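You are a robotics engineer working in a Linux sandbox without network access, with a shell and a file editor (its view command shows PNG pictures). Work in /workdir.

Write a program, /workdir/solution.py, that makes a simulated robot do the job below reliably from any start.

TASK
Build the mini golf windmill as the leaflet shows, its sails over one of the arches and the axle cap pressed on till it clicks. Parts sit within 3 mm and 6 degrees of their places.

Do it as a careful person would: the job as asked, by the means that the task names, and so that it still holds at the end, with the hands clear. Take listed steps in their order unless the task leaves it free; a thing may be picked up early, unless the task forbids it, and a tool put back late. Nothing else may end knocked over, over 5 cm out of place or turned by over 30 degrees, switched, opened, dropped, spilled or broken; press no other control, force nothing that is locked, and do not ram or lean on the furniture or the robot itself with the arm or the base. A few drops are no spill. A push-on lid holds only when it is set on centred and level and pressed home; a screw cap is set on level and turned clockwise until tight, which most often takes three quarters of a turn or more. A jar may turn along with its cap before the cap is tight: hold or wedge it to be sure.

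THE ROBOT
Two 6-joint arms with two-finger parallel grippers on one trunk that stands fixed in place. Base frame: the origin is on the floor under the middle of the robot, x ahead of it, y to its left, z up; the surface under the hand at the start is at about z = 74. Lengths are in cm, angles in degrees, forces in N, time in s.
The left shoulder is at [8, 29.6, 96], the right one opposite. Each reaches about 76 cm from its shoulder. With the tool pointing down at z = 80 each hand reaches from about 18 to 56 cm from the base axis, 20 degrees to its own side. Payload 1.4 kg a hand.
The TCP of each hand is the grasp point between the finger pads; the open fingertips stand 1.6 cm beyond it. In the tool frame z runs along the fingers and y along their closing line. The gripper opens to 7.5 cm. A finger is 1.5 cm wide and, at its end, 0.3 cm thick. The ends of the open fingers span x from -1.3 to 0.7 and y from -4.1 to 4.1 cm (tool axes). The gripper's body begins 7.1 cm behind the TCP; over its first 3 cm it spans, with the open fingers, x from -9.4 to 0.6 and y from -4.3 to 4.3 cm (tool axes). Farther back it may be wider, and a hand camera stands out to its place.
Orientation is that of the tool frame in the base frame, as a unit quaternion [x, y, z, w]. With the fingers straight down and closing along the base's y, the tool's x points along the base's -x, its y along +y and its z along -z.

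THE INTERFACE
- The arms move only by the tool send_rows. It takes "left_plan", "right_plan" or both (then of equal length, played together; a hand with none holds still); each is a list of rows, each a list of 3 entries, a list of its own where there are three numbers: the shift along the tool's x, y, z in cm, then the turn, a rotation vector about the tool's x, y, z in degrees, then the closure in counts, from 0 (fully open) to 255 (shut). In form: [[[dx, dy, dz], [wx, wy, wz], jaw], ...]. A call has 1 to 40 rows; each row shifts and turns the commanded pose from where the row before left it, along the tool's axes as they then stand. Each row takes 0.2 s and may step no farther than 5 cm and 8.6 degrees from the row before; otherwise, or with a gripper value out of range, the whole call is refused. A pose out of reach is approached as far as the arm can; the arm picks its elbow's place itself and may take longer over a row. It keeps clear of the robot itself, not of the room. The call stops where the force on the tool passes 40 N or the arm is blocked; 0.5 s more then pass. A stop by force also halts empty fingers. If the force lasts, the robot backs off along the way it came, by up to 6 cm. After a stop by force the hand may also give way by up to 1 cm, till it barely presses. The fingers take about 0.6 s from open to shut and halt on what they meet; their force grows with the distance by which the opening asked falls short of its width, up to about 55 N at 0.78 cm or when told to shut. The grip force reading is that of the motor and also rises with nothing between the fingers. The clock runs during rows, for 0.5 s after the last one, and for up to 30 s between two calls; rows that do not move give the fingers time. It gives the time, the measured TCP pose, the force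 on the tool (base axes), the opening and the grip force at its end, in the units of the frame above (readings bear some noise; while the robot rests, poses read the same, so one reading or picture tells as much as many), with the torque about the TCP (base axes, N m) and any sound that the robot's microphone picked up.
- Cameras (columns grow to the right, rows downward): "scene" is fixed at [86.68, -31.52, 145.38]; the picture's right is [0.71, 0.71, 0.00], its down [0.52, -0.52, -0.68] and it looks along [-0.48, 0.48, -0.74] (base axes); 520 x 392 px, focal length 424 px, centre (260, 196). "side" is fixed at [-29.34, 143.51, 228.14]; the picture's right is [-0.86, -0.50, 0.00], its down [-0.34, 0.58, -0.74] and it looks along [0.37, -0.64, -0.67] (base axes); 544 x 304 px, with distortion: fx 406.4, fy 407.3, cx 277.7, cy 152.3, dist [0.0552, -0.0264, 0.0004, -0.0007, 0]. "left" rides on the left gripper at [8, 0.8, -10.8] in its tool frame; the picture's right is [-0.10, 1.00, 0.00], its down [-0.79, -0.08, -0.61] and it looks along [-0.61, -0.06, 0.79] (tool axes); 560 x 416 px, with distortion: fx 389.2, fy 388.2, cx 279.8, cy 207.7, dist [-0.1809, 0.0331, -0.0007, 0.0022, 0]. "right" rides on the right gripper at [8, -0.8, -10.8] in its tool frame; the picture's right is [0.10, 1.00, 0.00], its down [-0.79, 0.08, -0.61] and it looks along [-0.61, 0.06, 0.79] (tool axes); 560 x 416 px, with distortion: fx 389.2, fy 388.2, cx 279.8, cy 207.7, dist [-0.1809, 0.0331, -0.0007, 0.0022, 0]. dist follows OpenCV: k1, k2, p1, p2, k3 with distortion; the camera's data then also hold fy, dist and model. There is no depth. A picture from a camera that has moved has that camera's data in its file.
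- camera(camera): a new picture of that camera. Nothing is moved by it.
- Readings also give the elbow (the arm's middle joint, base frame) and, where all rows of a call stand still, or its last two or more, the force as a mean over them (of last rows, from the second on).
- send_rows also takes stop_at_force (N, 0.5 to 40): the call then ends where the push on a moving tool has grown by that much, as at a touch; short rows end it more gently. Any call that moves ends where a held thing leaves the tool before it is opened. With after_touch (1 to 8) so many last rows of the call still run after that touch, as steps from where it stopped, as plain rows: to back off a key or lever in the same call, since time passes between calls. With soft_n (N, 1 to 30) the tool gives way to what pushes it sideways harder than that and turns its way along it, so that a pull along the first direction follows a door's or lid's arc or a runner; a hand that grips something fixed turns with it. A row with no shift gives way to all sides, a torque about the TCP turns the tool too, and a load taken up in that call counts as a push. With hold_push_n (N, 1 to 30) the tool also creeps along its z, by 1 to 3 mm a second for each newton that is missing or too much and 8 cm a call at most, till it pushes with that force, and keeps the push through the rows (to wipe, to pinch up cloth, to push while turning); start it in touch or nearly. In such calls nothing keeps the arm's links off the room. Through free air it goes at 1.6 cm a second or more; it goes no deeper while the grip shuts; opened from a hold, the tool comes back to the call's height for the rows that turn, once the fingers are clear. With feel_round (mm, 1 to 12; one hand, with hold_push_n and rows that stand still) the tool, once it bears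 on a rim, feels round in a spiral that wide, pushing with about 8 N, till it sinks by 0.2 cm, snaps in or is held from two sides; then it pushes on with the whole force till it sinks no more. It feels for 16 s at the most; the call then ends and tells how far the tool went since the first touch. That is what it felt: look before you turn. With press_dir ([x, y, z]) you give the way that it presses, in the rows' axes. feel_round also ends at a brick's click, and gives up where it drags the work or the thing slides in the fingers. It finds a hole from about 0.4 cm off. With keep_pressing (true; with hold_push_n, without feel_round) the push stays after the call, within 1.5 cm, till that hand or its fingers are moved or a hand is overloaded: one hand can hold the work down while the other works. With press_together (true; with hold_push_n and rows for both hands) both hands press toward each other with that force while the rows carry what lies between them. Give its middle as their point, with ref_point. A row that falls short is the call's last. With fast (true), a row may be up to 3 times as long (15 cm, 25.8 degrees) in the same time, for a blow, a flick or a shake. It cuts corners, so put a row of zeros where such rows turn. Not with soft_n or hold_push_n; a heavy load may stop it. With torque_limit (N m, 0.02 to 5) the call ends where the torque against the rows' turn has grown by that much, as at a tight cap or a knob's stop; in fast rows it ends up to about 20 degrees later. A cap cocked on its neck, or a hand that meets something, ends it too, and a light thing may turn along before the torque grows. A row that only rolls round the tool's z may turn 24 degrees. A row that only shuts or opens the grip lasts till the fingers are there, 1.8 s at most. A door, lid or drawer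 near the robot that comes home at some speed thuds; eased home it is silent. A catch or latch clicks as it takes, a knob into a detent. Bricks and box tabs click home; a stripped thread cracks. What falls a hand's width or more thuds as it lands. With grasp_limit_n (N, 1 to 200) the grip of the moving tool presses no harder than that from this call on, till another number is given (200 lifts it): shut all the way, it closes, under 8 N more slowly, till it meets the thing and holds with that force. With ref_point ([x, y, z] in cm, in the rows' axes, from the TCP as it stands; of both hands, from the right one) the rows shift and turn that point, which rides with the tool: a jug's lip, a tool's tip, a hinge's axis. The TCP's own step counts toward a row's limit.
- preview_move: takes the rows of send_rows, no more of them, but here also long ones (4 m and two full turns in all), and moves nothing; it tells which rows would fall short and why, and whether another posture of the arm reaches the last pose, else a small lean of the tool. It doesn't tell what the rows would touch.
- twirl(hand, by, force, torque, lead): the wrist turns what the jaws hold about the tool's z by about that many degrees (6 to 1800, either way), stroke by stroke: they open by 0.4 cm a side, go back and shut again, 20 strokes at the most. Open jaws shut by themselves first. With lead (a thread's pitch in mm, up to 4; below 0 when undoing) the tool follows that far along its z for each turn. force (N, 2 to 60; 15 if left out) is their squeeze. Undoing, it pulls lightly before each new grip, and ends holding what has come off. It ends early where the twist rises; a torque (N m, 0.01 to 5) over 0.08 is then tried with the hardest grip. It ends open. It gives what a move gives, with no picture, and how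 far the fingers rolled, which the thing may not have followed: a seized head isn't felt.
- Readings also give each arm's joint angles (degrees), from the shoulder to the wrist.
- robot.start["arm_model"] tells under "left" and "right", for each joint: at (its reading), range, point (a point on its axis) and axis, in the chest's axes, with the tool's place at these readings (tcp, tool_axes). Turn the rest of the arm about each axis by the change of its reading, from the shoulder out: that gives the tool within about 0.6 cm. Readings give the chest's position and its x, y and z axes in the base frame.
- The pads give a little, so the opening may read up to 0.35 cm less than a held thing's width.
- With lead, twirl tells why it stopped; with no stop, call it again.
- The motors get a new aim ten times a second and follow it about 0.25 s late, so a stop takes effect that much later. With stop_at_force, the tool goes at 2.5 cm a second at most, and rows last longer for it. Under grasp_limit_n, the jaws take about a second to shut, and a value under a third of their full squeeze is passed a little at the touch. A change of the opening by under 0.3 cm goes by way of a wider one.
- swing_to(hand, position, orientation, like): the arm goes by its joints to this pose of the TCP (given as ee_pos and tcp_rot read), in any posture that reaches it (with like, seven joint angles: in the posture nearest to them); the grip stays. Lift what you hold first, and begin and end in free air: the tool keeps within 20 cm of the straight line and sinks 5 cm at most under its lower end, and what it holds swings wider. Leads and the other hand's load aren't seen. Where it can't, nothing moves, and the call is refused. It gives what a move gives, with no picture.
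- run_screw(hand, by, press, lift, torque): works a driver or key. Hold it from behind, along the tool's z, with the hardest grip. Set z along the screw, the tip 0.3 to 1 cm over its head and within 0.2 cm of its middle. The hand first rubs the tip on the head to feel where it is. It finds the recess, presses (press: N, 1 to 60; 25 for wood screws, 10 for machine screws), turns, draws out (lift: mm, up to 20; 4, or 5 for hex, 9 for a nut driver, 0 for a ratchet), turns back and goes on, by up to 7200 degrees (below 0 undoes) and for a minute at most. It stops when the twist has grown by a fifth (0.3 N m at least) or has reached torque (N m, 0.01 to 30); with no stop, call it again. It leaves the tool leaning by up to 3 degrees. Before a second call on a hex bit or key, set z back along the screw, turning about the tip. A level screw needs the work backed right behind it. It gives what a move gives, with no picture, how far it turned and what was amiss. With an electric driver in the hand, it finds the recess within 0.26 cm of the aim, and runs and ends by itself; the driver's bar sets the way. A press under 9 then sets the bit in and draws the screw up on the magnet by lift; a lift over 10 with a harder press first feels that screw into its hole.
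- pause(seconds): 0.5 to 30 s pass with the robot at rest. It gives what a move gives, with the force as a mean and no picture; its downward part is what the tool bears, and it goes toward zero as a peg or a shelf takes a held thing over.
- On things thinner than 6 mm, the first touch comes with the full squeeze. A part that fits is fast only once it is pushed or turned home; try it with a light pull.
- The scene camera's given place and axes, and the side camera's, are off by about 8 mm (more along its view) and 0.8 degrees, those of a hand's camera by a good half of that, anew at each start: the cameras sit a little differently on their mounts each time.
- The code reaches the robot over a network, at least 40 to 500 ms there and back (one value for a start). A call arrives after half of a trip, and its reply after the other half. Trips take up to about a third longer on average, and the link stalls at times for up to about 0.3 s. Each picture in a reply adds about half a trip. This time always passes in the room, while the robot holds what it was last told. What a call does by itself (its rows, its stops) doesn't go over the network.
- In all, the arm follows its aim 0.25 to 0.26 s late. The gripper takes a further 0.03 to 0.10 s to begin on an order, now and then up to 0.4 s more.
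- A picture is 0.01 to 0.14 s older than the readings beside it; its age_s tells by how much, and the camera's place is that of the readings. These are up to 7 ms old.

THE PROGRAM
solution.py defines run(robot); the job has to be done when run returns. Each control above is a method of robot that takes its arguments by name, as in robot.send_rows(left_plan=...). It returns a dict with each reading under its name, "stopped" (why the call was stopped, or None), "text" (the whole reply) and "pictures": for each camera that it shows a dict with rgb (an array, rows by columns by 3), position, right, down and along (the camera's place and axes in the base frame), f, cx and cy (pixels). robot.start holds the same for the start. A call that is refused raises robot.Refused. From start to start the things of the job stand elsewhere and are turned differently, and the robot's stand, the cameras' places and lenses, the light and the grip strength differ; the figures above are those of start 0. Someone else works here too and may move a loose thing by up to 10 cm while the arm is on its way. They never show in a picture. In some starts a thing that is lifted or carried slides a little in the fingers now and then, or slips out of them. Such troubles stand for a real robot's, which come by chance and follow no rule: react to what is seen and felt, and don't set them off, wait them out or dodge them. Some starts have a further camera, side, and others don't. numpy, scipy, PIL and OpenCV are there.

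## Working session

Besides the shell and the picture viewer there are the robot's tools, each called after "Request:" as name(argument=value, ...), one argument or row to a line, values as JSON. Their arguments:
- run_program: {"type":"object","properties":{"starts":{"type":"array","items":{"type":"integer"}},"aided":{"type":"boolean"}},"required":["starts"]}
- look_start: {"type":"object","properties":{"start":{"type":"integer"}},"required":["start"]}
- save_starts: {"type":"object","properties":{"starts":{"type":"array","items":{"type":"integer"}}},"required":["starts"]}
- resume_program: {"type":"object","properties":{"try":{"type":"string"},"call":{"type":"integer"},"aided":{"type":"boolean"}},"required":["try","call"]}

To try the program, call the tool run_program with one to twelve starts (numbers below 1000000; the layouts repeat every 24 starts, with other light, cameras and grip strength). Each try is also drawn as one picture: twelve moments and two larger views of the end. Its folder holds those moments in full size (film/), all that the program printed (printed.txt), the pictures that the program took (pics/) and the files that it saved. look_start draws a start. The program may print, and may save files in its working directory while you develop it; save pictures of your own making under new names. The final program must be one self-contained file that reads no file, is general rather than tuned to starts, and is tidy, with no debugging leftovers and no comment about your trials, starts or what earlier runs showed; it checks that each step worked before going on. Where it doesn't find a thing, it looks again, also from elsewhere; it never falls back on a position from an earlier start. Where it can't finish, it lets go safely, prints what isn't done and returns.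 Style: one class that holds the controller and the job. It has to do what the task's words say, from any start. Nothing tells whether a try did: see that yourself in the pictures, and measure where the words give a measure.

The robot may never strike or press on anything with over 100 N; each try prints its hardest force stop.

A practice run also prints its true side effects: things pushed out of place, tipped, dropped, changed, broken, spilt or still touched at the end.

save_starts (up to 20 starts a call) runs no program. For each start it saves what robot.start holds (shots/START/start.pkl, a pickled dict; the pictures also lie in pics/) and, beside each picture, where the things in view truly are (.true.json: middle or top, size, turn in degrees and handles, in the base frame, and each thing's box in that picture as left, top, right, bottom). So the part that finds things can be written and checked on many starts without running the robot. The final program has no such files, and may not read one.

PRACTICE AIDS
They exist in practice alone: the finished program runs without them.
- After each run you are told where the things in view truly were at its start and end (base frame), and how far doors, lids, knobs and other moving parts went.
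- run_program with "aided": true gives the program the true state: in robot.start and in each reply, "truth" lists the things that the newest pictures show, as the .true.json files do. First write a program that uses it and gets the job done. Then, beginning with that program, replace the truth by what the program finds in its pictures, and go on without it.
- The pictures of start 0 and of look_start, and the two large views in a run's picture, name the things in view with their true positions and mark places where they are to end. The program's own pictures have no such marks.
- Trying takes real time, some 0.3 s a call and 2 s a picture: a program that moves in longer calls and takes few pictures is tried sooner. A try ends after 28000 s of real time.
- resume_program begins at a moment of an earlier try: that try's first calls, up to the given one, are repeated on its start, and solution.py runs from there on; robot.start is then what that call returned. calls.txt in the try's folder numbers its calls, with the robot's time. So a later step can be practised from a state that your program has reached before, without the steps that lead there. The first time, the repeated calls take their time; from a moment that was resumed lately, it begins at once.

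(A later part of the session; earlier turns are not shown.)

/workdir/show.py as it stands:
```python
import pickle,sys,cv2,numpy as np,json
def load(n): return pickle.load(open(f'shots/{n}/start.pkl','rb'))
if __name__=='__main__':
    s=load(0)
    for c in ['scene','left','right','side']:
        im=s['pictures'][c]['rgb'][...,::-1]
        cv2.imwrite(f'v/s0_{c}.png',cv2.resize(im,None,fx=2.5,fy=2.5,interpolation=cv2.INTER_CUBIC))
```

View /workdir/v/s0_scene.png

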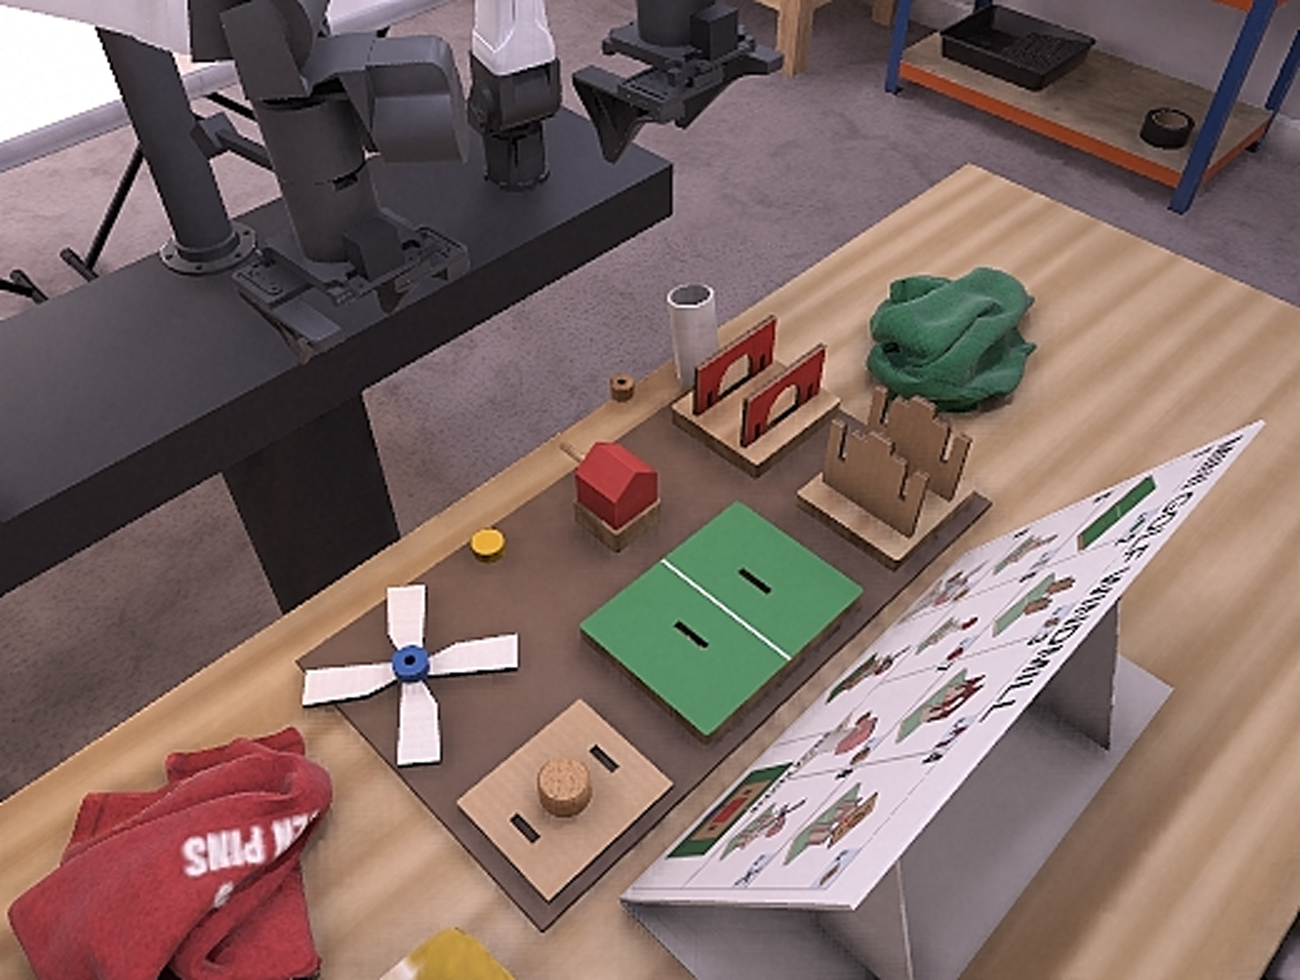

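View /workdir/v/s0_left.png

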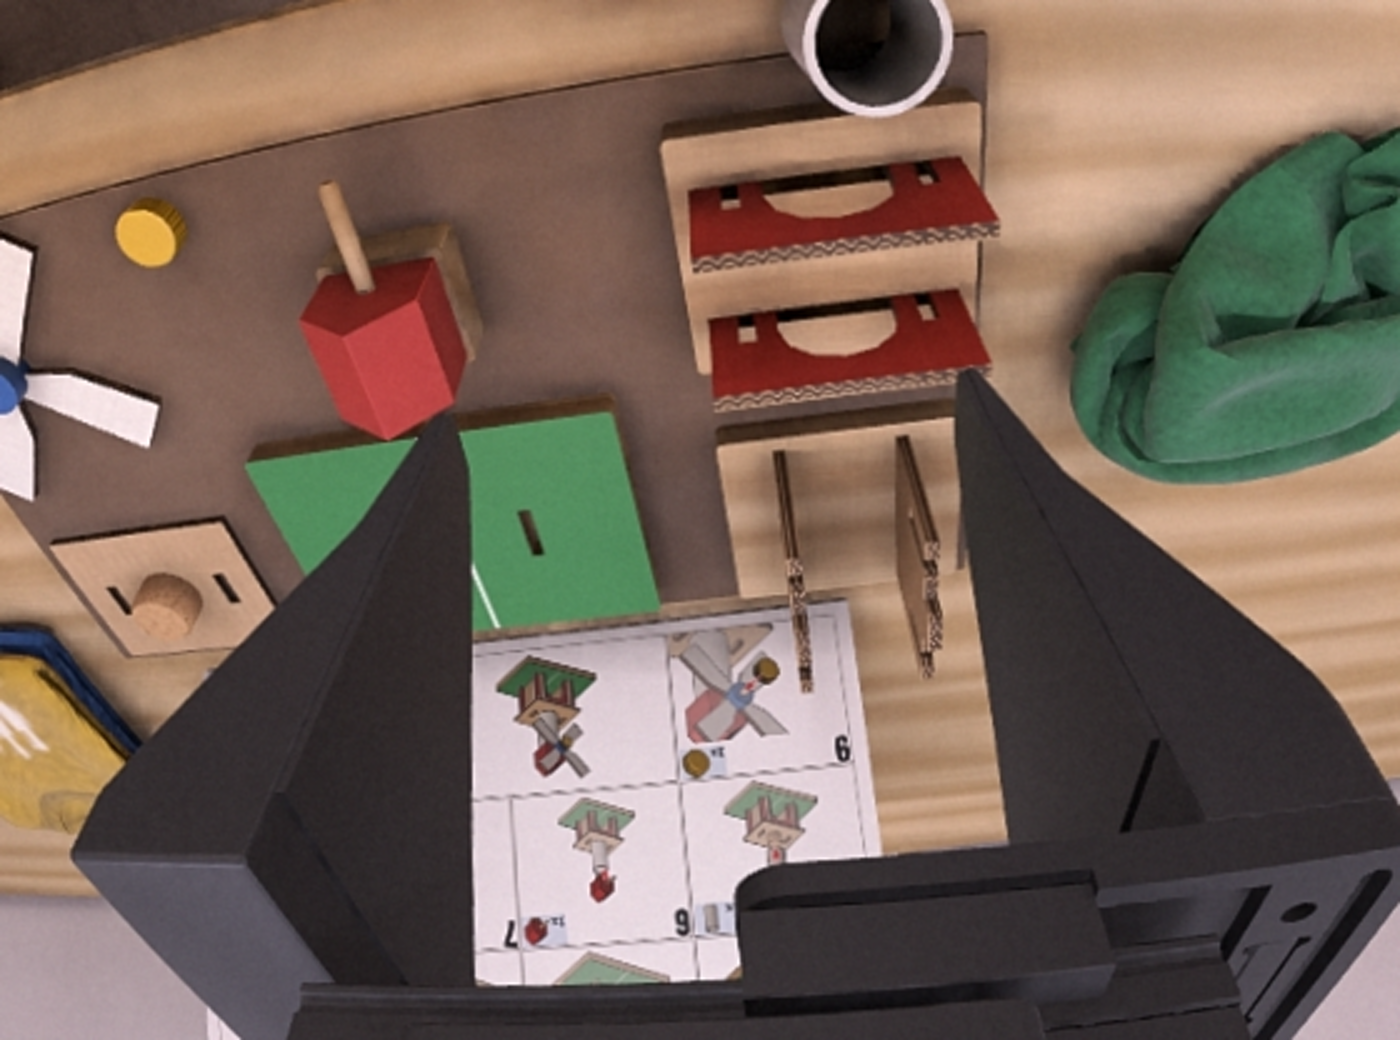

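```bash
cd /workdir && cat >> show.py <<'E'
def truth(n):
    T={}
    for c in ['scene','left','right','side']:
        try: t=json.load(open(f'/workdir/shots/{n}/pics/000_{c}.true.json'))
        except: continue
        for th in t['things']:
            k=(th['name'],tuple(th.get('centre',th.get('top',[]))))
            T[k]=th
    return [T[k] for k in sorted(T)]
E
python3 - <<'E'
from show import *
for n in range(40):
    T=truth(n)
    b=[t for t in T if t['name']=='windmill work board'][0]
    bc=np.array(b['centre']); bc[2]=0
    s=load(n)
    print(n,'board',b['centre'],b['yaw'],list(s['pictures'])[3:], end=' | ')
    for t in T:
        nm=t['name']
        if nm in('cork spacer','tower tube','yellow axle cap','sail cross','windmill leaflet'):
            print(nm.split()[-1],np.round(np.array(t['centre'])-bc,1).tolist(),t['yaw'] if nm in('sail cross','windmill leaflet') else '', 'T%d'%t['tilt'] if t['tilt'] else '',end=' | ')
    print()
import collections
C=collections.Counter()
for n in range(40):
    T=truth(n)
    b=[t for t in T if t['name']=='windmill work board'][0]
    bc=np.array(b['centre']); bc[2]=0
    for t in T:
        nm=t['name']
        if nm not in('cork spacer','tower tube','yellow axle cap','sail cross','windmill leaflet'):
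            C[(nm,tuple(np.round(np.array(t.get('centre',[0,0,0]))-bc,1).tolist()),t.get('yaw'),tuple(t.get('size',[])))]+=1
for k in sorted(C,key=str): print(k,C[k])
ims=[load(n)['pictures']['scene']['rgb'][...,::-1] for n in range(24)]
for j in range(2):
    cv2.imwrite(f'v/m{j}.png',np.vstack([np.hstack(ims[j*12+i*3:j*12+i*3+3]) for i in range(4)]))
E
```

```text
0 board [49.0, 9.0, 75.5] -90.0 ['side'] | spacer [-19.7, 13.8, 74.8]   | cross [-7.3, -21.0, 75.5] -84.0  | tube [-16.9, 21.2, 78.8]  T10 | cap [-12.8, -8.9, 75.2]   | 
1 board [39.0, -11.0, 75.5] -90.0 ['side'] | spacer [-6.9, -6.8, 75.4]   | cross [-6.5, -19.0, 75.5] -90.0  | tube [-7.6, 8.7, 79.1]   | leaflet [29.6, -4.5, 87.3] -99.0  | cap [-14.8, 6.9, 75.2]   | 
2 board [39.0, -11.0, 75.5] -90.0 ['side'] | spacer [-18.4, 8.2, 74.8]   | cross [-6.5, -19.0, 75.5] -90.0  | tube [-17.8, 20.6, 78.8]  T8 | leaflet [26.6, 4.2, 87.3] -89.0  | cap [-18.2, 3.8, 74.6]   | 
3 board [44.0, 4.0, 75.5] -90.0 ['side'] | spacer [-18.4, -6.3, 74.8]   | cross [-10.8, -20.8, 75.5] -2.0  | tube [-11.1, 33.5, 78.5]   | cap [-8.9, 8.5, 75.2]   | 
4 board [49.0, 4.0, 75.5] -90.0 ['side'] | spacer [-15.4, -6.1, 75.3]  T30 | cross [-6.5, -19.0, 75.5] -90.0  | tube [-8.5, 9.5, 79.1]   | cap [-14.6, 15.2, 75.2]   | 
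5 board [39.0, 4.0, 75.5] -90.0 ['side'] | spacer [-6.8, 7.7, 75.4]   | cross [-6.5, -19.0, 75.5] -90.0  | tube [-17.2, 9.4, 78.8]  T9 | leaflet [28.5, 1.1, 87.3] -93.0  | cap [-18.3, -4.1, 74.6]   | 
6 board [39.0, 4.0, 75.5] -90.0 ['side'] | spacer [-18.0, -11.8, 74.8]   | cross [-6.5, -19.0, 75.5] -90.0  | tube [14.6, 29.3, 78.8]  T9 | leaflet [27.3, -2.2, 87.3] -88.0  | cap [-17.1, -4.6, 74.6]   | 
7 board [49.0, -6.0, 75.5] -90.0 ['side'] | spacer [-5.2, -5.5, 75.4]   | cross [-6.5, -19.0, 75.5] -90.0  | tube [-12.0, -4.7, 79.1]   | cap [-17.4, -23.7, 74.6]   | 
8 board [44.0, -6.0, 75.5] -90.0 ['side'] | spacer [-18.0, 4.4, 74.8]   | cross [-6.5, -19.0, 75.5] -90.0  | tube [-7.4, -5.8, 79.1]   | leaflet [27.6, -3.9, 87.3] -93.0  | cap [-18.4, 12.8, 74.6]   | 
9 board [44.0, -1.0, 75.5] -90.0 ['side'] | spacer [-17.2, 0.1, 74.8]   | cross [-9.3, -18.6, 75.5] -90.0  | tube [-8.5, 9.5, 79.1]   | cap [-4.6, -6.4, 75.2]   | 
10 board [44.0, -1.0, 75.5] -90.0 ['side'] | spacer [-11.5, -5.0, 75.4]   | cross [-6.5, -19.0, 75.5] -90.0  | tube [-10.1, 8.1, 79.1]   | leaflet [28.3, -2.9, 87.3] -92.0  | cap [-16.9, 8.2, 74.6]   | 
11 board [39.0, -11.0, 75.5] -90.0 ['side'] | spacer [-11.1, 30.6, 74.8]   | cross [-6.5, -19.0, 75.5] -90.0  | tube [13.1, 34.8, 76.2]  T90 | leaflet [28.3, -3.8, 87.3] -96.0  | cap [-11.2, 9.2, 75.2]   | 
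12 board [34.0, 9.0, 75.5] -90.0 ['side'] | spacer [-16.8, 8.1, 74.8]   | cross [-6.5, -19.0, 75.5] -90.0  | tube [-10.7, 8.8, 79.1]   | leaflet [29.9, 1.4, 87.3] -97.0  | cap [-13.8, -4.0, 75.2]   | 
13 board [49.0, -6.0, 75.5] -90.0 ['side'] | spacer [-16.6, 13.3, 74.8]   | cross [-6.5, -19.0, 75.5] -90.0  | tube [-8.1, -7.7, 79.1]   | cap [0.8, 12.6, 75.2]   | 
14 board [39.0, -6.0, 75.5] -90.0 ['side'] | spacer [-18.3, 1.9, 74.8]   | cross [-6.5, -19.0, 75.5] -90.0  | tube [-8.5, 9.5, 79.1]   | cap [-17.5, 8.5, 74.6]   | 
15 board [44.0, -11.0, 75.5] -90.0 ['side'] | spacer [-7.7, -6.6, 75.4]   | cross [-6.5, -19.0, 75.5] -90.0  | tube [-14.6, 8.1, 79.1]   | cap [-3.2, 7.8, 75.2]   | Traceback (most recent call last):
  File "<stdin>", line 4, in <module>
IndexError: list index out of range
```

View /workdir/v/m0.png

```text
The path /workdir/v/m0.png does not exist. Please provide a valid path.
```

```bash
cd /workdir && python3 - <<'E'
from show import *
def getb(T):
    b=[t for t in T if t['name']=='windmill base'][0]
    bc=np.array(b['centre'])-[6.5,0,0]; bc[2]=0
    return b,bc
for n in range(16,40):
    T=truth(n)
    b,bc=getb(T)
    s=load(n)
    print(n,'board',bc,b['yaw'],list(s['pictures'])[3:], end=' | ')
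    for t in T:
        nm=t['name']
        if nm in('cork spacer','tower tube','yellow axle cap','sail cross','windmill leaflet'):
            print(nm.split()[-1],np.round(np.array(t['centre'])-bc,1).tolist(),t['yaw'] if nm in('sail cross','windmill leaflet') else '', 'T%d'%t['tilt'] if t['tilt'] else '',end=' | ')
    print()
import collections
C=collections.Counter()
for n in range(40):
    T=truth(n)
    b,bc=getb(T)
    for t in T:
        nm=t['name']
        if nm not in('cork spacer','tower tube','yellow axle cap','sail cross','windmill leaflet'):
            C[(nm,tuple(np.round(np.array(t.get('centre',[0,0,0]))-bc,1).tolist()),t.get('yaw'),tuple(t.get('size',[])))]+=1
for k in sorted(C,key=str): print(k,C[k])
ims=[load(n)['pictures']['scene']['rgb'][...,::-1] for n in range(24)]
for j in range(2):
    cv2.imwrite(f'v/m{j}.png',np.vstack([np.hstack(ims[j*12+i*3:j*12+i*3+3]) for i in range(4)]))
E
```

```text
Traceback (most recent call last):
  File "<stdin>", line 8, in <module>
  File "<stdin>", line 3, in getb
IndexError: list index out of range
```

View /workdir/v/m0.png

```text
The path /workdir/v/m0.png does not exist. Please provide a valid path.
```

View /workdir/v/m1.png

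```text
The path /workdir/v/m1.png does not exist. Please provide a valid path.
```

```bash
cd /workdir && cat >> show.py <<'E'
def getb(T):
    for nm,off in [('windmill base',[6.5,0,0]),('windmill work board',[0,0,0]),('mill head',[-9.8,1.5,0]),('mill deck',[9,-19.5,0])]:
        b=[t for t in T if t['name']==nm]
        if b:
            bc=np.array(b[0]['centre'])-off; bc[2]=0
            return b[0],bc
    return {'yaw':None},np.zeros(3)
E
python3 - <<'E'
from show import *
for n in range(16,40):
    T=truth(n)
    b,bc=getb(T)
    s=load(n)
    print(n,'board',bc,b['yaw'],list(s['pictures'])[3:], end=' | ')
    for t in T:
        nm=t['name']
        if nm in('cork spacer','tower tube','yellow axle cap','sail cross','windmill leaflet'):
            print(nm.split()[-1],np.round(np.array(t['centre'])-bc,1).tolist(),t['yaw'] if nm in('sail cross','windmill leaflet') else '', 'T%d'%t['tilt'] if t['tilt'] else '',end=' | ')
    print()
print(truth(16))
import collections
C=collections.Counter()
for n in range(40):
    T=truth(n)
    b,bc=getb(T)
    for t in T:
        nm=t['name']
        if nm not in('cork spacer','tower tube','yellow axle cap','sail cross','windmill leaflet'):
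            C[(nm,tuple(np.round(np.array(t.get('centre',[0,0,0]))-bc,1).tolist()),t.get('yaw'),tuple(t.get('size',[])))]+=1
for k in sorted(C,key=str): print(k,C[k])
ims=[load(n)['pictures']['scene']['rgb'][...,::-1] for n in range(24)]
for j in range(2):
    cv2.imwrite(f'v/m{j}.png',np.vstack([np.hstack(ims[j*12+i*3:j*12+i*3+3]) for i in range(4)]))
E
```

```text
16 board [49.  9.  0.] -90.0 ['side'] | spacer [-8.4, -7.2, 75.4]   | cross [-11.4, -20.0, 75.5] -175.0  | tube [-11.1, 10.5, 79.1]   | cap [-17.9, -7.3, 74.6]   | 
17 board [39.  4.  0.] -90.0 ['side'] | spacer [-18.4, 14.8, 74.8]   | cross [-6.5, -19.0, 75.5] -90.0  | tube [-8.5, 9.5, 79.1]   | leaflet [28.3, 0.4, 87.3] -86.0  | cap [-16.5, 9.7, 74.6]   | 
18 board [39.  9.  0.] -90.0 ['side'] | spacer [-18.3, 1.8, 74.8]   | cross [-6.5, -19.0, 75.5] -90.0  | tube [-5.3, -5.3, 79.1]   | leaflet [28.8, 3.2, 87.3] -88.0  | cap [-17.8, -12.6, 74.6]   | 
19 board [44. -6.  0.] -90.0 ['side'] | spacer [-4.7, 29.0, 74.8]   | cross [-6.5, -19.0, 75.5] -90.0  | tube [-17.6, 18.8, 78.5]   | cap [-18.1, -14.9, 74.6]   | 
20 board [49.  9.  0.] -90.0 ['side'] | spacer [-18.4, 8.0, 74.8]   | cross [-6.5, -19.0, 75.5] -90.0  | tube [-5.0, 8.4, 79.1]   | cap [-18.0, -8.3, 74.6]   | 
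21 board [39. -6.  0.] -90.0 ['side'] | spacer [-17.4, -7.1, 74.8]   | cross [-6.5, -19.0, 75.5] -90.0  | tube [17.5, 25.5, 78.8]  T8 | cap [-8.6, -7.1, 75.2]   | 
22 board [44. -6.  0.] -90.0 ['side'] | spacer [-17.0, 22.5, 74.8]   | cross [-11.9, -18.4, 75.5] -84.0  | tube [-8.3, 10.7, 79.1]   | cap [0.6, -17.6, 75.2]   | 
23 board [44.  9.  0.] -90.0 ['side'] | spacer [-17.3, -8.6, 74.8]   | cross [-6.5, -19.0, 75.5] -90.0  | tube [-17.4, 11.1, 78.8]  T9 | leaflet [28.8, -3.7, 87.3] -90.0  | cap [-17.7, 18.8, 74.6]   | 
24 board [49.  9.  0.] -90.0 ['side'] | spacer [-19.7, 13.8, 74.8]   | cross [-7.3, -21.0, 75.5] -84.0  | tube [-16.9, 21.2, 78.8]  T10 | cap [-12.8, -8.9, 75.2]   | 
25 board [ 39. -11.   0.] -90.0 ['side'] | spacer [-6.9, -6.8, 75.4]   | cross [-6.5, -19.0, 75.5] -90.0  | tube [-7.6, 8.7, 79.1]   | leaflet [29.6, -4.5, 87.3] -99.0  | cap [-14.8, 6.9, 75.2]   | 
26 board [ 39. -11.   0.] -90.0 ['side'] | spacer [-18.4, 8.2, 74.8]   | cross [-6.5, -19.0, 75.5] -90.0  | tube [-17.8, 20.6, 78.8]  T8 | leaflet [26.6, 4.2, 87.3] -89.0  | cap [-18.2, 3.8, 74.6]   | 
27 board [44.  4.  0.] -90.0 ['side'] | spacer [-18.4, -6.3, 74.8]   | cross [-10.8, -20.8, 75.5] -2.0  | tube [-11.1, 33.5, 78.5]   | cap [-8.9, 8.5, 75.2]   | 
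28 board [49.  4.  0.] -90.0 ['side'] | spacer [-15.4, -6.1, 75.3]  T30 | cross [-6.5, -19.0, 75.5] -90.0  | tube [-8.5, 9.5, 79.1]   | cap [-14.6, 15.2, 75.2]   | 
29 board [39.  4.  0.] -90.0 ['side'] | spacer [-6.8, 7.7, 75.4]   | cross [-6.5, -19.0, 75.5] -90.0  | tube [-17.2, 9.4, 78.8]  T9 | leaflet [28.5, 1.1, 87.3] -93.0  | cap [-18.3, -4.1, 74.6]   | 
30 board [39.  4.  0.] -90.0 ['side'] | spacer [-18.0, -11.8, 74.8]   | cross [-6.5, -19.0, 75.5] -90.0  | tube [14.6, 29.3, 78.8]  T9 | leaflet [27.3, -2.2, 87.3] -88.0  | cap [-17.1, -4.6, 74.6]   | 
31 board [49. -6.  0.] -90.0 ['side'] | spacer [-5.2, -5.5, 75.4]   | cross [-6.5, -19.0, 75.5] -90.0  | tube [-12.0, -4.7, 79.1]   | cap [-17.4, -23.7, 74.6]   | 
32 board [44. -6.  0.] -90.0 ['side'] | spacer [-18.0, 4.4, 74.8]   | cross [-6.5, -19.0, 75.5] -90.0  | tube [-7.4, -5.8, 79.1]   | leaflet [27.6, -3.9, 87.3] -93.0  | cap [-18.4, 12.8, 74.6]   | 
33 board [44. -1.  0.] -90.0 ['side'] | spacer [-17.2, 0.1, 74.8]   | cross [-9.3, -18.6, 75.5] -90.0  | tube [-8.5, 9.5, 79.1]   | cap [-4.6, -6.4, 75.2]   | 
34 board [44. -1.  0.] -90.0 ['side'] | spacer [-11.5, -5.0, 75.4]   | cross [-6.5, -19.0, 75.5] -90.0  | tube [-10.1, 8.1, 79.1]   | cap [-16.9, 8.2, 74.6]   | 
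35 board [ 39. -11.   0.] -90.0 ['side'] | spacer [-11.1, 30.6, 74.8]   | cross [-6.5, -19.0, 75.5] -90.0  | tube [13.1, 34.8, 76.2]  T90 | leaflet [28.3, -3.8, 87.3] -96.0  | cap [-11.2, 9.2, 75.2]   | 
36 board [34.  9.  0.] -90.0 ['side'] | spacer [-16.8, 8.1, 74.8]   | cross [-6.5, -19.0, 75.5] -90.0  | tube [-10.7, 8.8, 79.1]   | leaflet [29.9, 1.4, 87.3] -97.0  | cap [-13.8, -4.0, 75.2]   | 
37 board [49. -6.  0.] -90.0 ['side'] | spacer [-16.6, 13.3, 74.8]   | cross [-6.5, -19.0, 75.5] -90.0  | tube [-8.1, -7.7, 79.1]   | cap [0.8, 12.6, 75.2]   | 
38 board [39. -6.  0.] -90.0 ['side'] | spacer [-18.3, 1.9, 74.8]   | cross [-6.5, -19.0, 75.5] -90.0  | tube [-8.5, 9.5, 79.1]   | leaflet [30.8, 2.1, 87.3] -89.0  | cap [-17.5, 8.5, 74.6]   | 
39 board [ 44. -11.   0.] -90.0 ['side'] | spacer [-7.7, -6.6, 75.4]   | cross [-6.5, -19.0, 75.5] -90.0  | tube [-14.6, 8.1, 79.1]   | cap [-3.2, 7.8, 75.2]   | 
[{'name': 'arched mill wall', 'centre': [38.5, 29.0, 78.7], 'size': [10.8, 0.6, 7.5], 'yaw': -90.0, 'tilt': 0, 'foot_top_z': [75.0, 82.5], 'box': [235, 232, 263, 279]}, {'name': 'arched mill wall', 'centre': [44.5, 29.0, 78.7], 'size': [10.8, 0.6, 7.5], 'yaw': -90.0, 'tilt': 0, 'foot_top_z': [75.0, 82.5], 'box': [211, 221, 242, 273]}, {'name': 'cork spacer', 'centre': [40.6, 1.8, 75.4], 'size': [2.4, 2.4, 1.6], 'yaw': 136.0, 'tilt': 0, 'foot_top_z': [74.6, 76.2], 'box': [291, 170, 300, 180]}, {'name': 'green long-sleeved shirt', 'centre': [48.1, 50.1, 76.6], 'corners': [[57.2, 47.8, 76.0], [50.5, 65.0, 74.1], [38.8, 54.4, 75.9], [47.7, 40.1, 77.7]], 'top_z': 81.9, 'own_corners': [[43.5, 49.5, 74.3], [43.0, 53.9, 74.1], [50.6, 56.2, 75.6], [56.0, 46.5, 74.4]], 'lies_open': 0.17, 'neck': [51.4, 59.9, 74.2], 'box': [126, 277, 195, 309]}, {'name': 'mill deck', 'centre': [58.0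, -10.5, 76.0], 'size': [12.0, 10.0, 2.8], 'yaw': -90.0, 'tilt': 0, 'foot_top_z': [74.6, 77.4], 'box': [236, 103, 286, 143]}, {'name': 'mill head', 'centre': [39.2, 10.5, 78.9], 'size': [5.0, 7.6, 9.6], 'yaw': -90.0, 'tilt': 90, 'foot_top_z': [75.1, 82.7], 'box': [263, 176, 303, 207]}, {'name': 'plain mill wall', 'centre': [57.0, 26.0, 80.0], 'size': [9.6, 0.6, 9.8], 'yaw': 0.0, 'tilt': 0, 'foot_top_z': [75.1, 84.9], 'box': [169, 195, 209, 229]}, {'name': 'plain mill wall', 'centre': [57.0, 32.0, 80.0], 'size': [9.6, 0.6, 9.8], 'yaw': 0.0, 'tilt': 0, 'foot_top_z': [75.1, 84.9], 'box': [152, 215, 194, 250]}, {'name': 'red t-shirt', 'centre': [45.2, -33.0, 76.2], 'corners': [[55.8, -29.9, 75.0], [39.6, -21.4, 74.5], [34.1, -34.8, 75.5], [45.5, -42.5, 75.7]], 'top_z': 80.5, 'own_corners': [[40.1, -35.4, 74.3], [45.6, -32.4, 74.2], [48.4, -39.2, 74.1], [40.8, -21.5, 74.1]], 'lies_open': 0.22, 'neck': [49.7, -29.5, 74.2], 'box': [296, 61, 366, 122]}, {'name': 'sail cross', 'centre': [37.6, -11.0, 75.5], 'size': [15.0, 15.0, 1.8], 'yaw': -175.0, 'tilt': 0, 'foot_top_z': [74.6, 76.4], 'box': [297, 126, 352, 171]}, {'name': 'tower tube', 'centre': [37.9, 19.5, 79.1], 'size': [4.5, 4.5, 9.0], 'yaw': -177.0, 'tilt': 0, 'foot_top_z': [74.6, 83.6], 'box': [262, 209, 283, 243]}, {'name': 'yellow axle cap', 'centre': [31.1, 1.7, 74.6], 'size': [2.8, 2.8, 1.3], 'yaw': 167.0, 'tilt': 0, 'foot_top_z': [74.0, 75.3], 'box': [322, 185, 333, 197]}]
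('arched mill wall', (-10.5, 20.0, 78.7), -90.0, (10.8, 0.6, 7.5)) 40
('arched mill wall', (-4.5, 20.0, 78.7), -90.0, (10.8, 0.6, 7.5)) 40
('folded t-shirt', (22.1, -39.0, 77.1), -89.0, (18.9, 22.9, 2.1)) 10
('green long-sleeved shirt', (-0.9, 41.1, 76.6), None, ()) 40
('mill deck', (9.0, -19.5, 76.0), -90.0, (12.0, 10.0, 2.8)) 38
('mill deck', (9.3, -20.3, 76.0), 83.0, (12.0, 10.0, 2.8)) 2
('mill head', (-9.8, 1.5, 78.9), -90.0, (5.0, 7.6, 9.6)) 40
('plain mill wall', (8.0, 17.0, 80.0), 0.0, (9.6, 0.6, 9.8)) 40
('plain mill wall', (8.0, 23.0, 80.0), 0.0, (9.6, 0.6, 9.8)) 40
('red t-shirt', (-3.8, -42.0, 76.2), None, ()) 40
('windmill base', (6.5, 0.0, 75.5), -90.0, (19.0, 14.0, 1.8)) 39
('windmill work board', (0.0, 0.0, 75.5), -90.0, (54.0, 30.0, 3.1)) 39
```

View /workdir/v/m0.png

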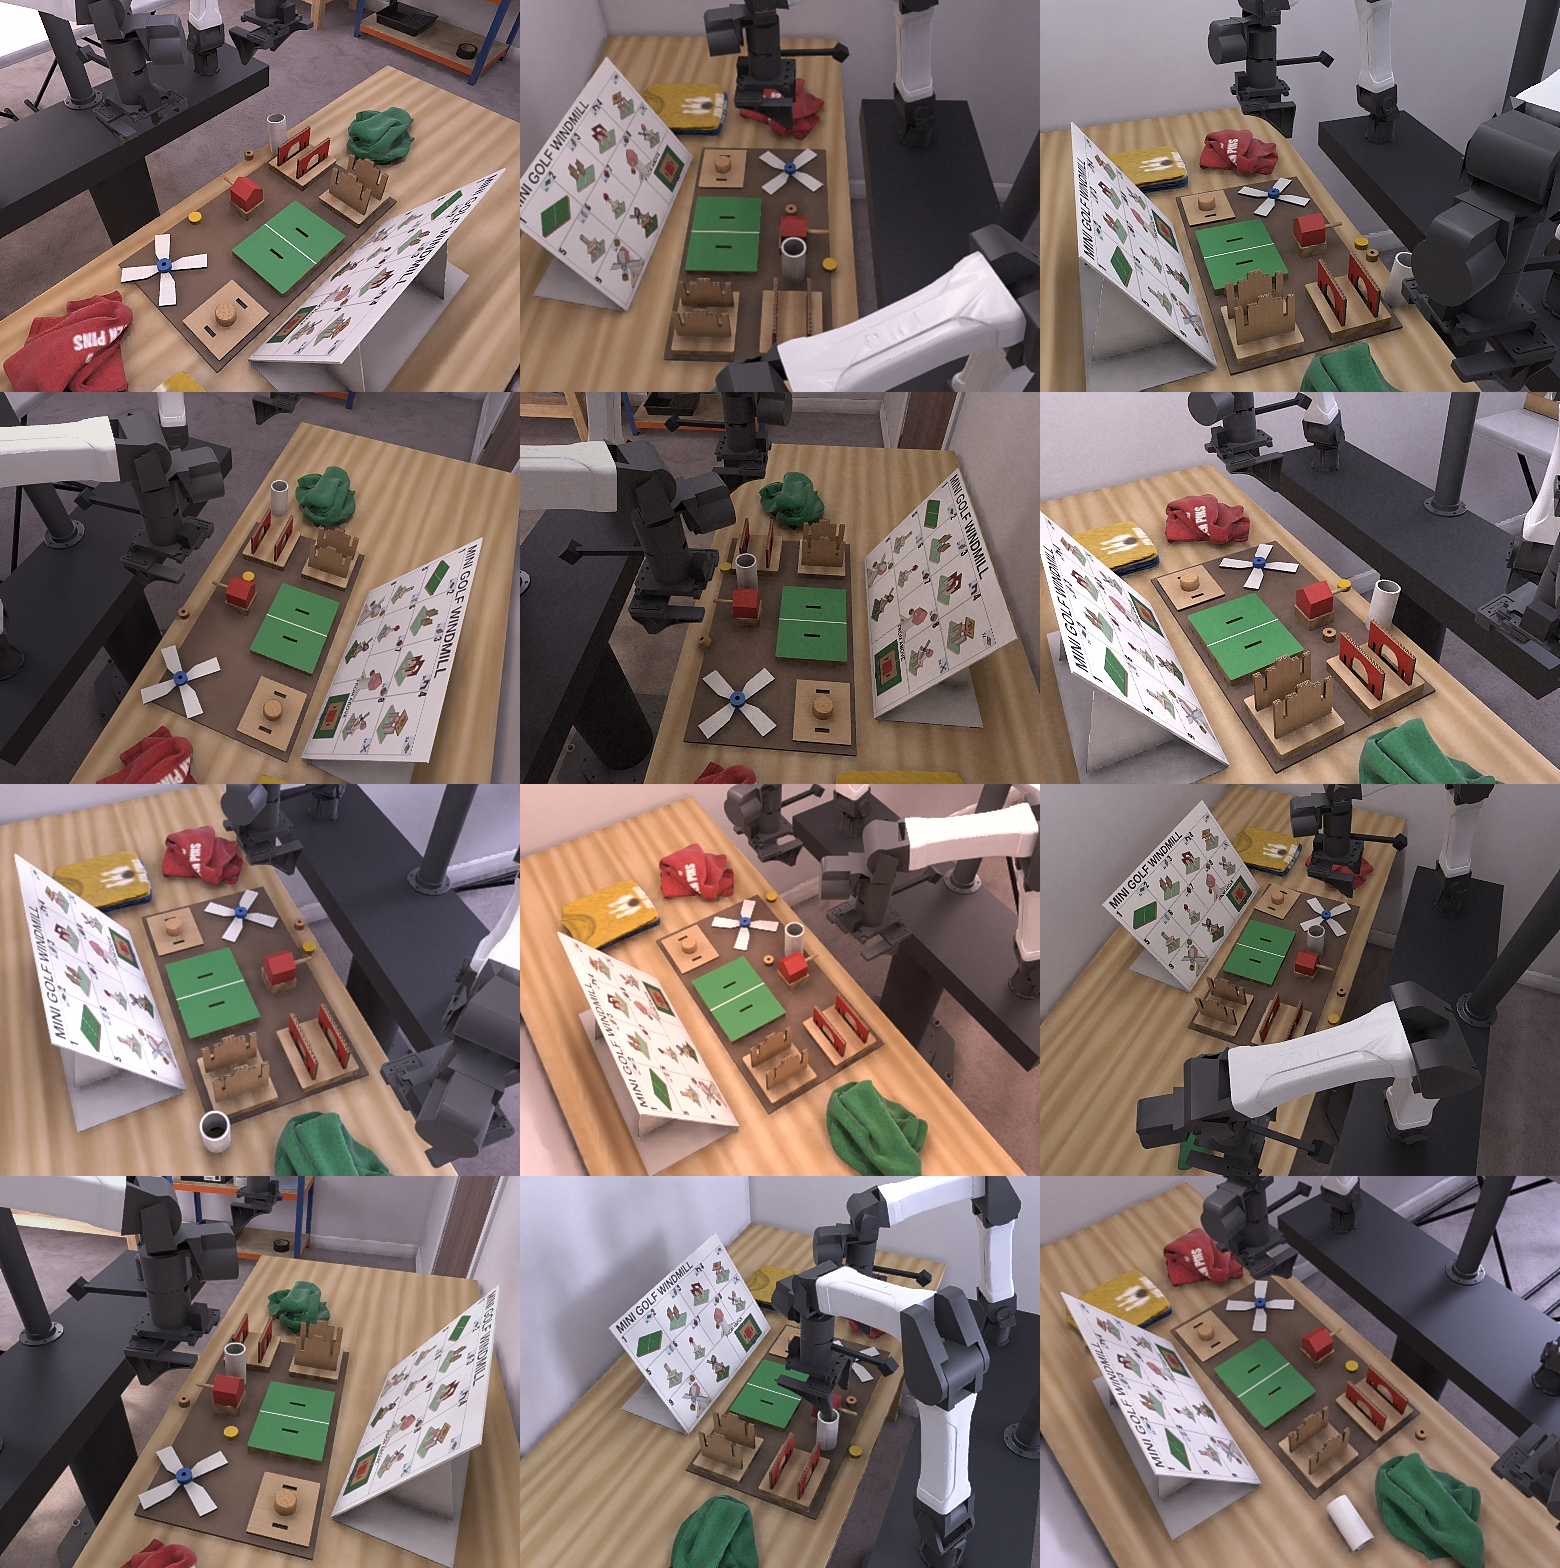

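View /workdir/v/m1.png

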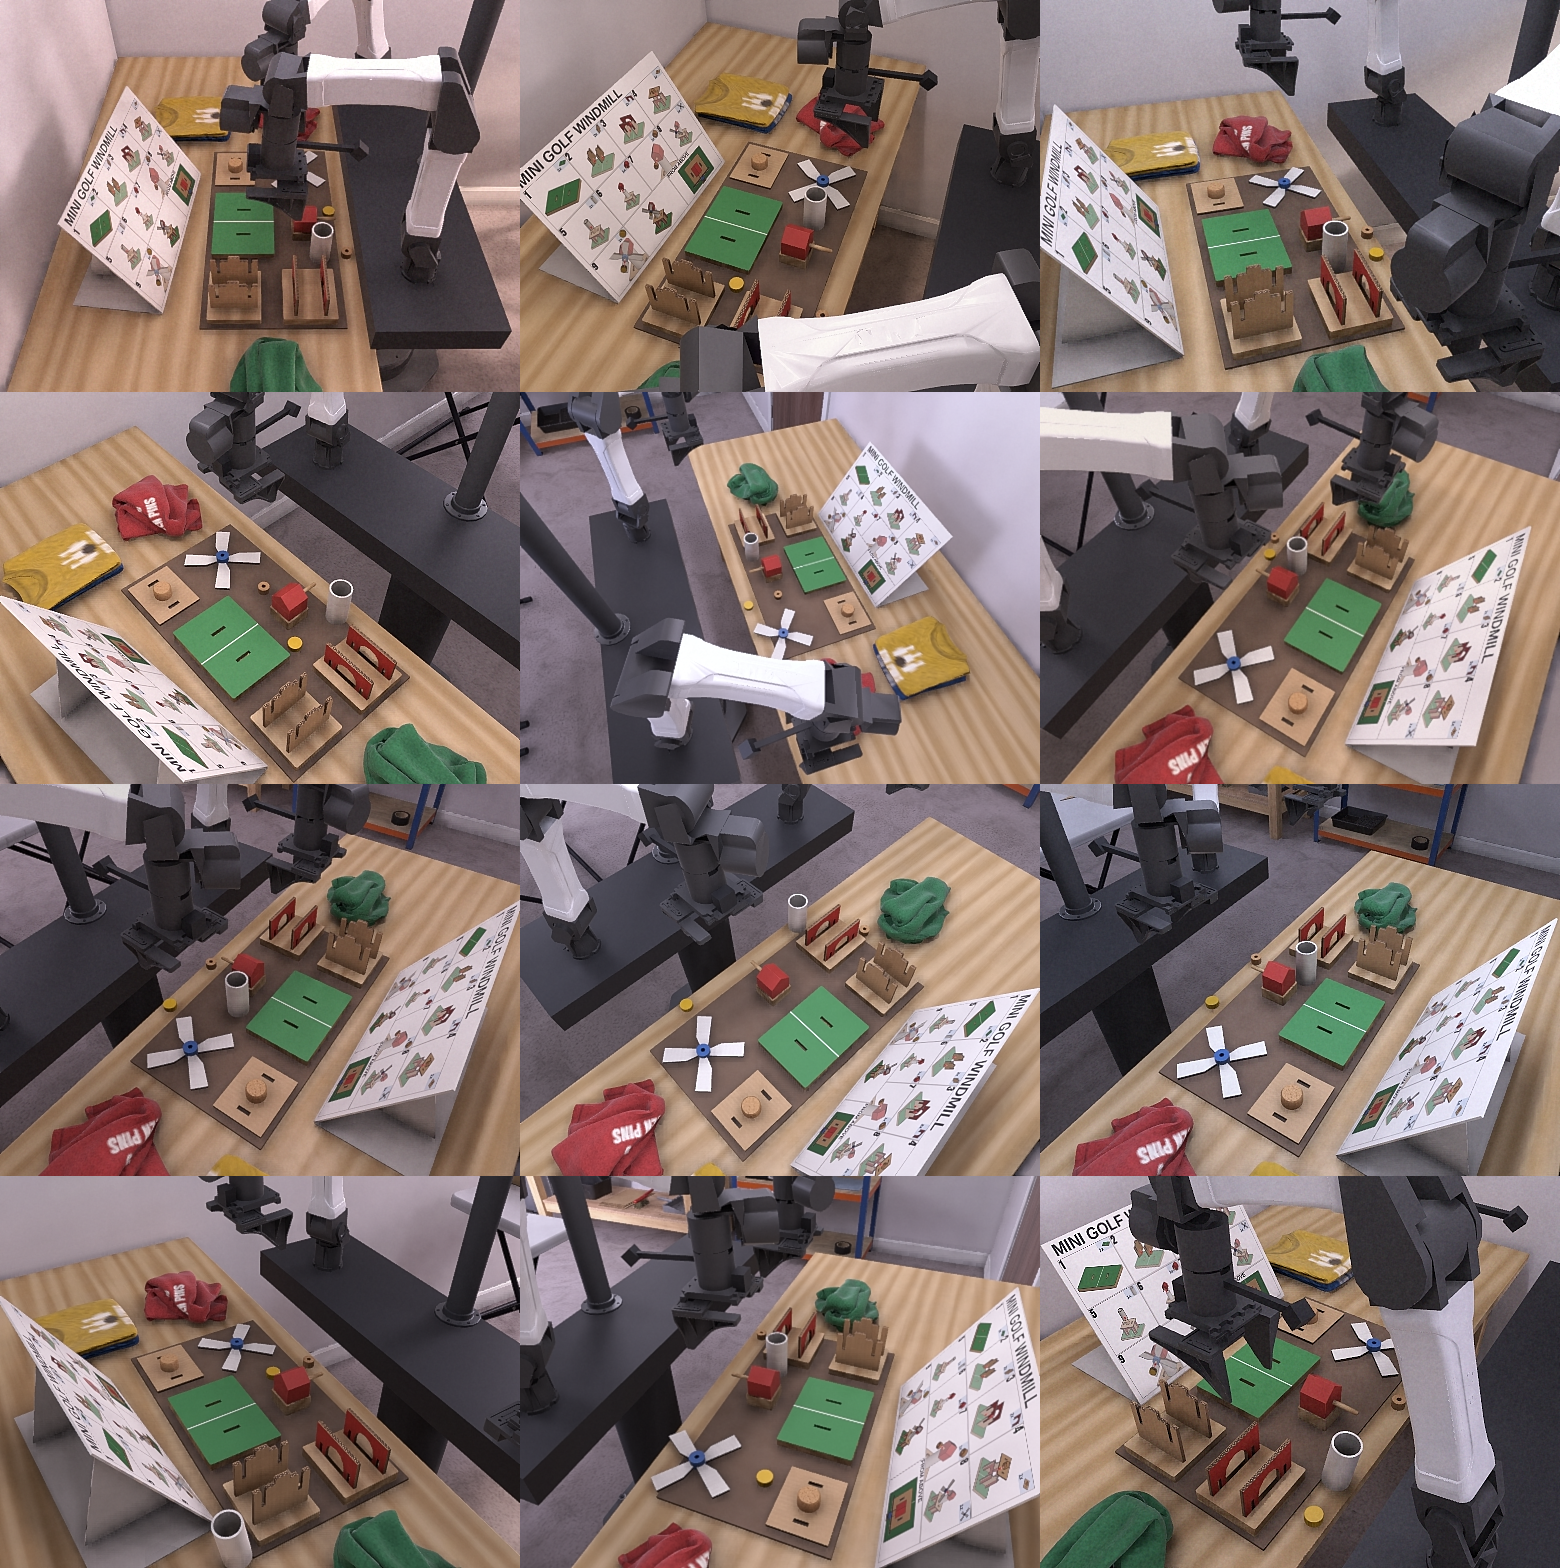

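```bash
cd /workdir && cat > lib0.py <<'E'
import numpy as np, pickle, time, os
from scipy.spatial.transform import Rotation as Rot
DOWN=np.diag([-1.,1,-1])
def rz(a): return Rot.from_euler('z',a,degrees=True).as_matrix()
def ry(a): return Rot.from_euler('y',a,degrees=True).as_matrix()
def rx(a): return Rot.from_euler('x',a,degrees=True).as_matrix()
def ori(yaw=0,pitch=0,roll=0): return rz(yaw)@ry(-pitch)@rx(roll)@DOWN
class B:
    def __init__(s,robot):
        s.r=robot; s.last=robot.start; s.cmd={}; s.jaw={'left':0,'right':0}; s.n=0; s.log=[]
        for h in('left','right'): s.cmd[h]=s.read(h)
    def read(s,h): return np.array(s.last[h+'_ee_pos']),Rot.from_quat(s.last[h+'_tcp_rot']).as_matrix()
    def move(s,h,p,R=None,jaw=None,step=3.,rest=0,quiet=False,**kw):
        p0,R0=s.cmd[h]; p=np.array(p,float)
        if R is None: R=R0
        if jaw is not None: s.jaw[h]=jaw
        w=Rot.from_matrix(R0.T@R).as_rotvec()
        n=int(max(1,np.ceil(np.linalg.norm(p-p0)/step),np.ceil(np.degrees(np.linalg.norm(w))/7)))
        rows=[]
        for i in range(n):
            Ri=R0@Rot.from_rotvec(w*i/n).as_matrix()
            rows.append([(Ri.T@(p-p0)/n).tolist(),np.degrees(w/n).tolist(),s.jaw[h]])
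        rows+=[[[0,0,0],[0,0,0],s.jaw[h]]]*rest
        for i in range(0,len(rows),40):
            s.last=s.r.send_rows(**{h+'_plan':rows[i:i+40]},**kw)
        s.cmd[h]=(p,R)
        q,Q=s.read(h)
        if not quiet: print(h,'t',s.last['t'],'cmd',p.round(2),'err',(q-p).round(2),np.degrees(Rot.from_matrix(Q@R.T).as_rotvec()).round(1),'F',s.last[h+'_wrist_force'],'w',s.last[h+'_width'],'J',s.last[h+'_joint angles'],s.last['stopped'],list(s.last.get('pictures',{})))
        return s.last
    def snap(s,c,name):
        r=s.r.camera(camera=c)
        pickle.dump(dict(r,last={k:v for k,v in s.last.items() if k!='pictures'}),open(f'{name}.pkl','wb'))
        return r
E
cat > body.py <<'E'
def run(robot):
    b=B(robot)
    print(os.getcwd(),os.listdir('.'))
    t=time.time()
    for i,(h,p,R) in enumerate([('left',[44,15,106],ori(0,35)),('left',[52,15,102],ori(0,35)),('left',[48,15,93],ori(0,30)),('left',[30,35,100],ori()),('right',[52,-5,102],ori(0,35)),('right',[48,-5,93],ori(0,30)),('right',[48,5,96],ori(0,30))]):
        r=b.move(h,p,R)
        if i==0: print(r['text'])
        r=b.snap(h,f'leaf{i}')
        if i==0: print(r.keys(),r['text'])
        print(time.time()-t)
    h='right'
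    b.move(h,[40,-5,96],ori())
    for i in range(3): b.move(h,[40,-5,96],ori())
    for d in np.eye(3):
        for k in [1,2,3,4,5,6,5,4,3,2,1,0,-1,-2,-3,0]:
            b.move(h,np.array([40,-5,96])+d*k*0.1,ori())
    print(time.time()-t)
E
cat lib0.py body.py > solution.py
```

```text
(no output)
```

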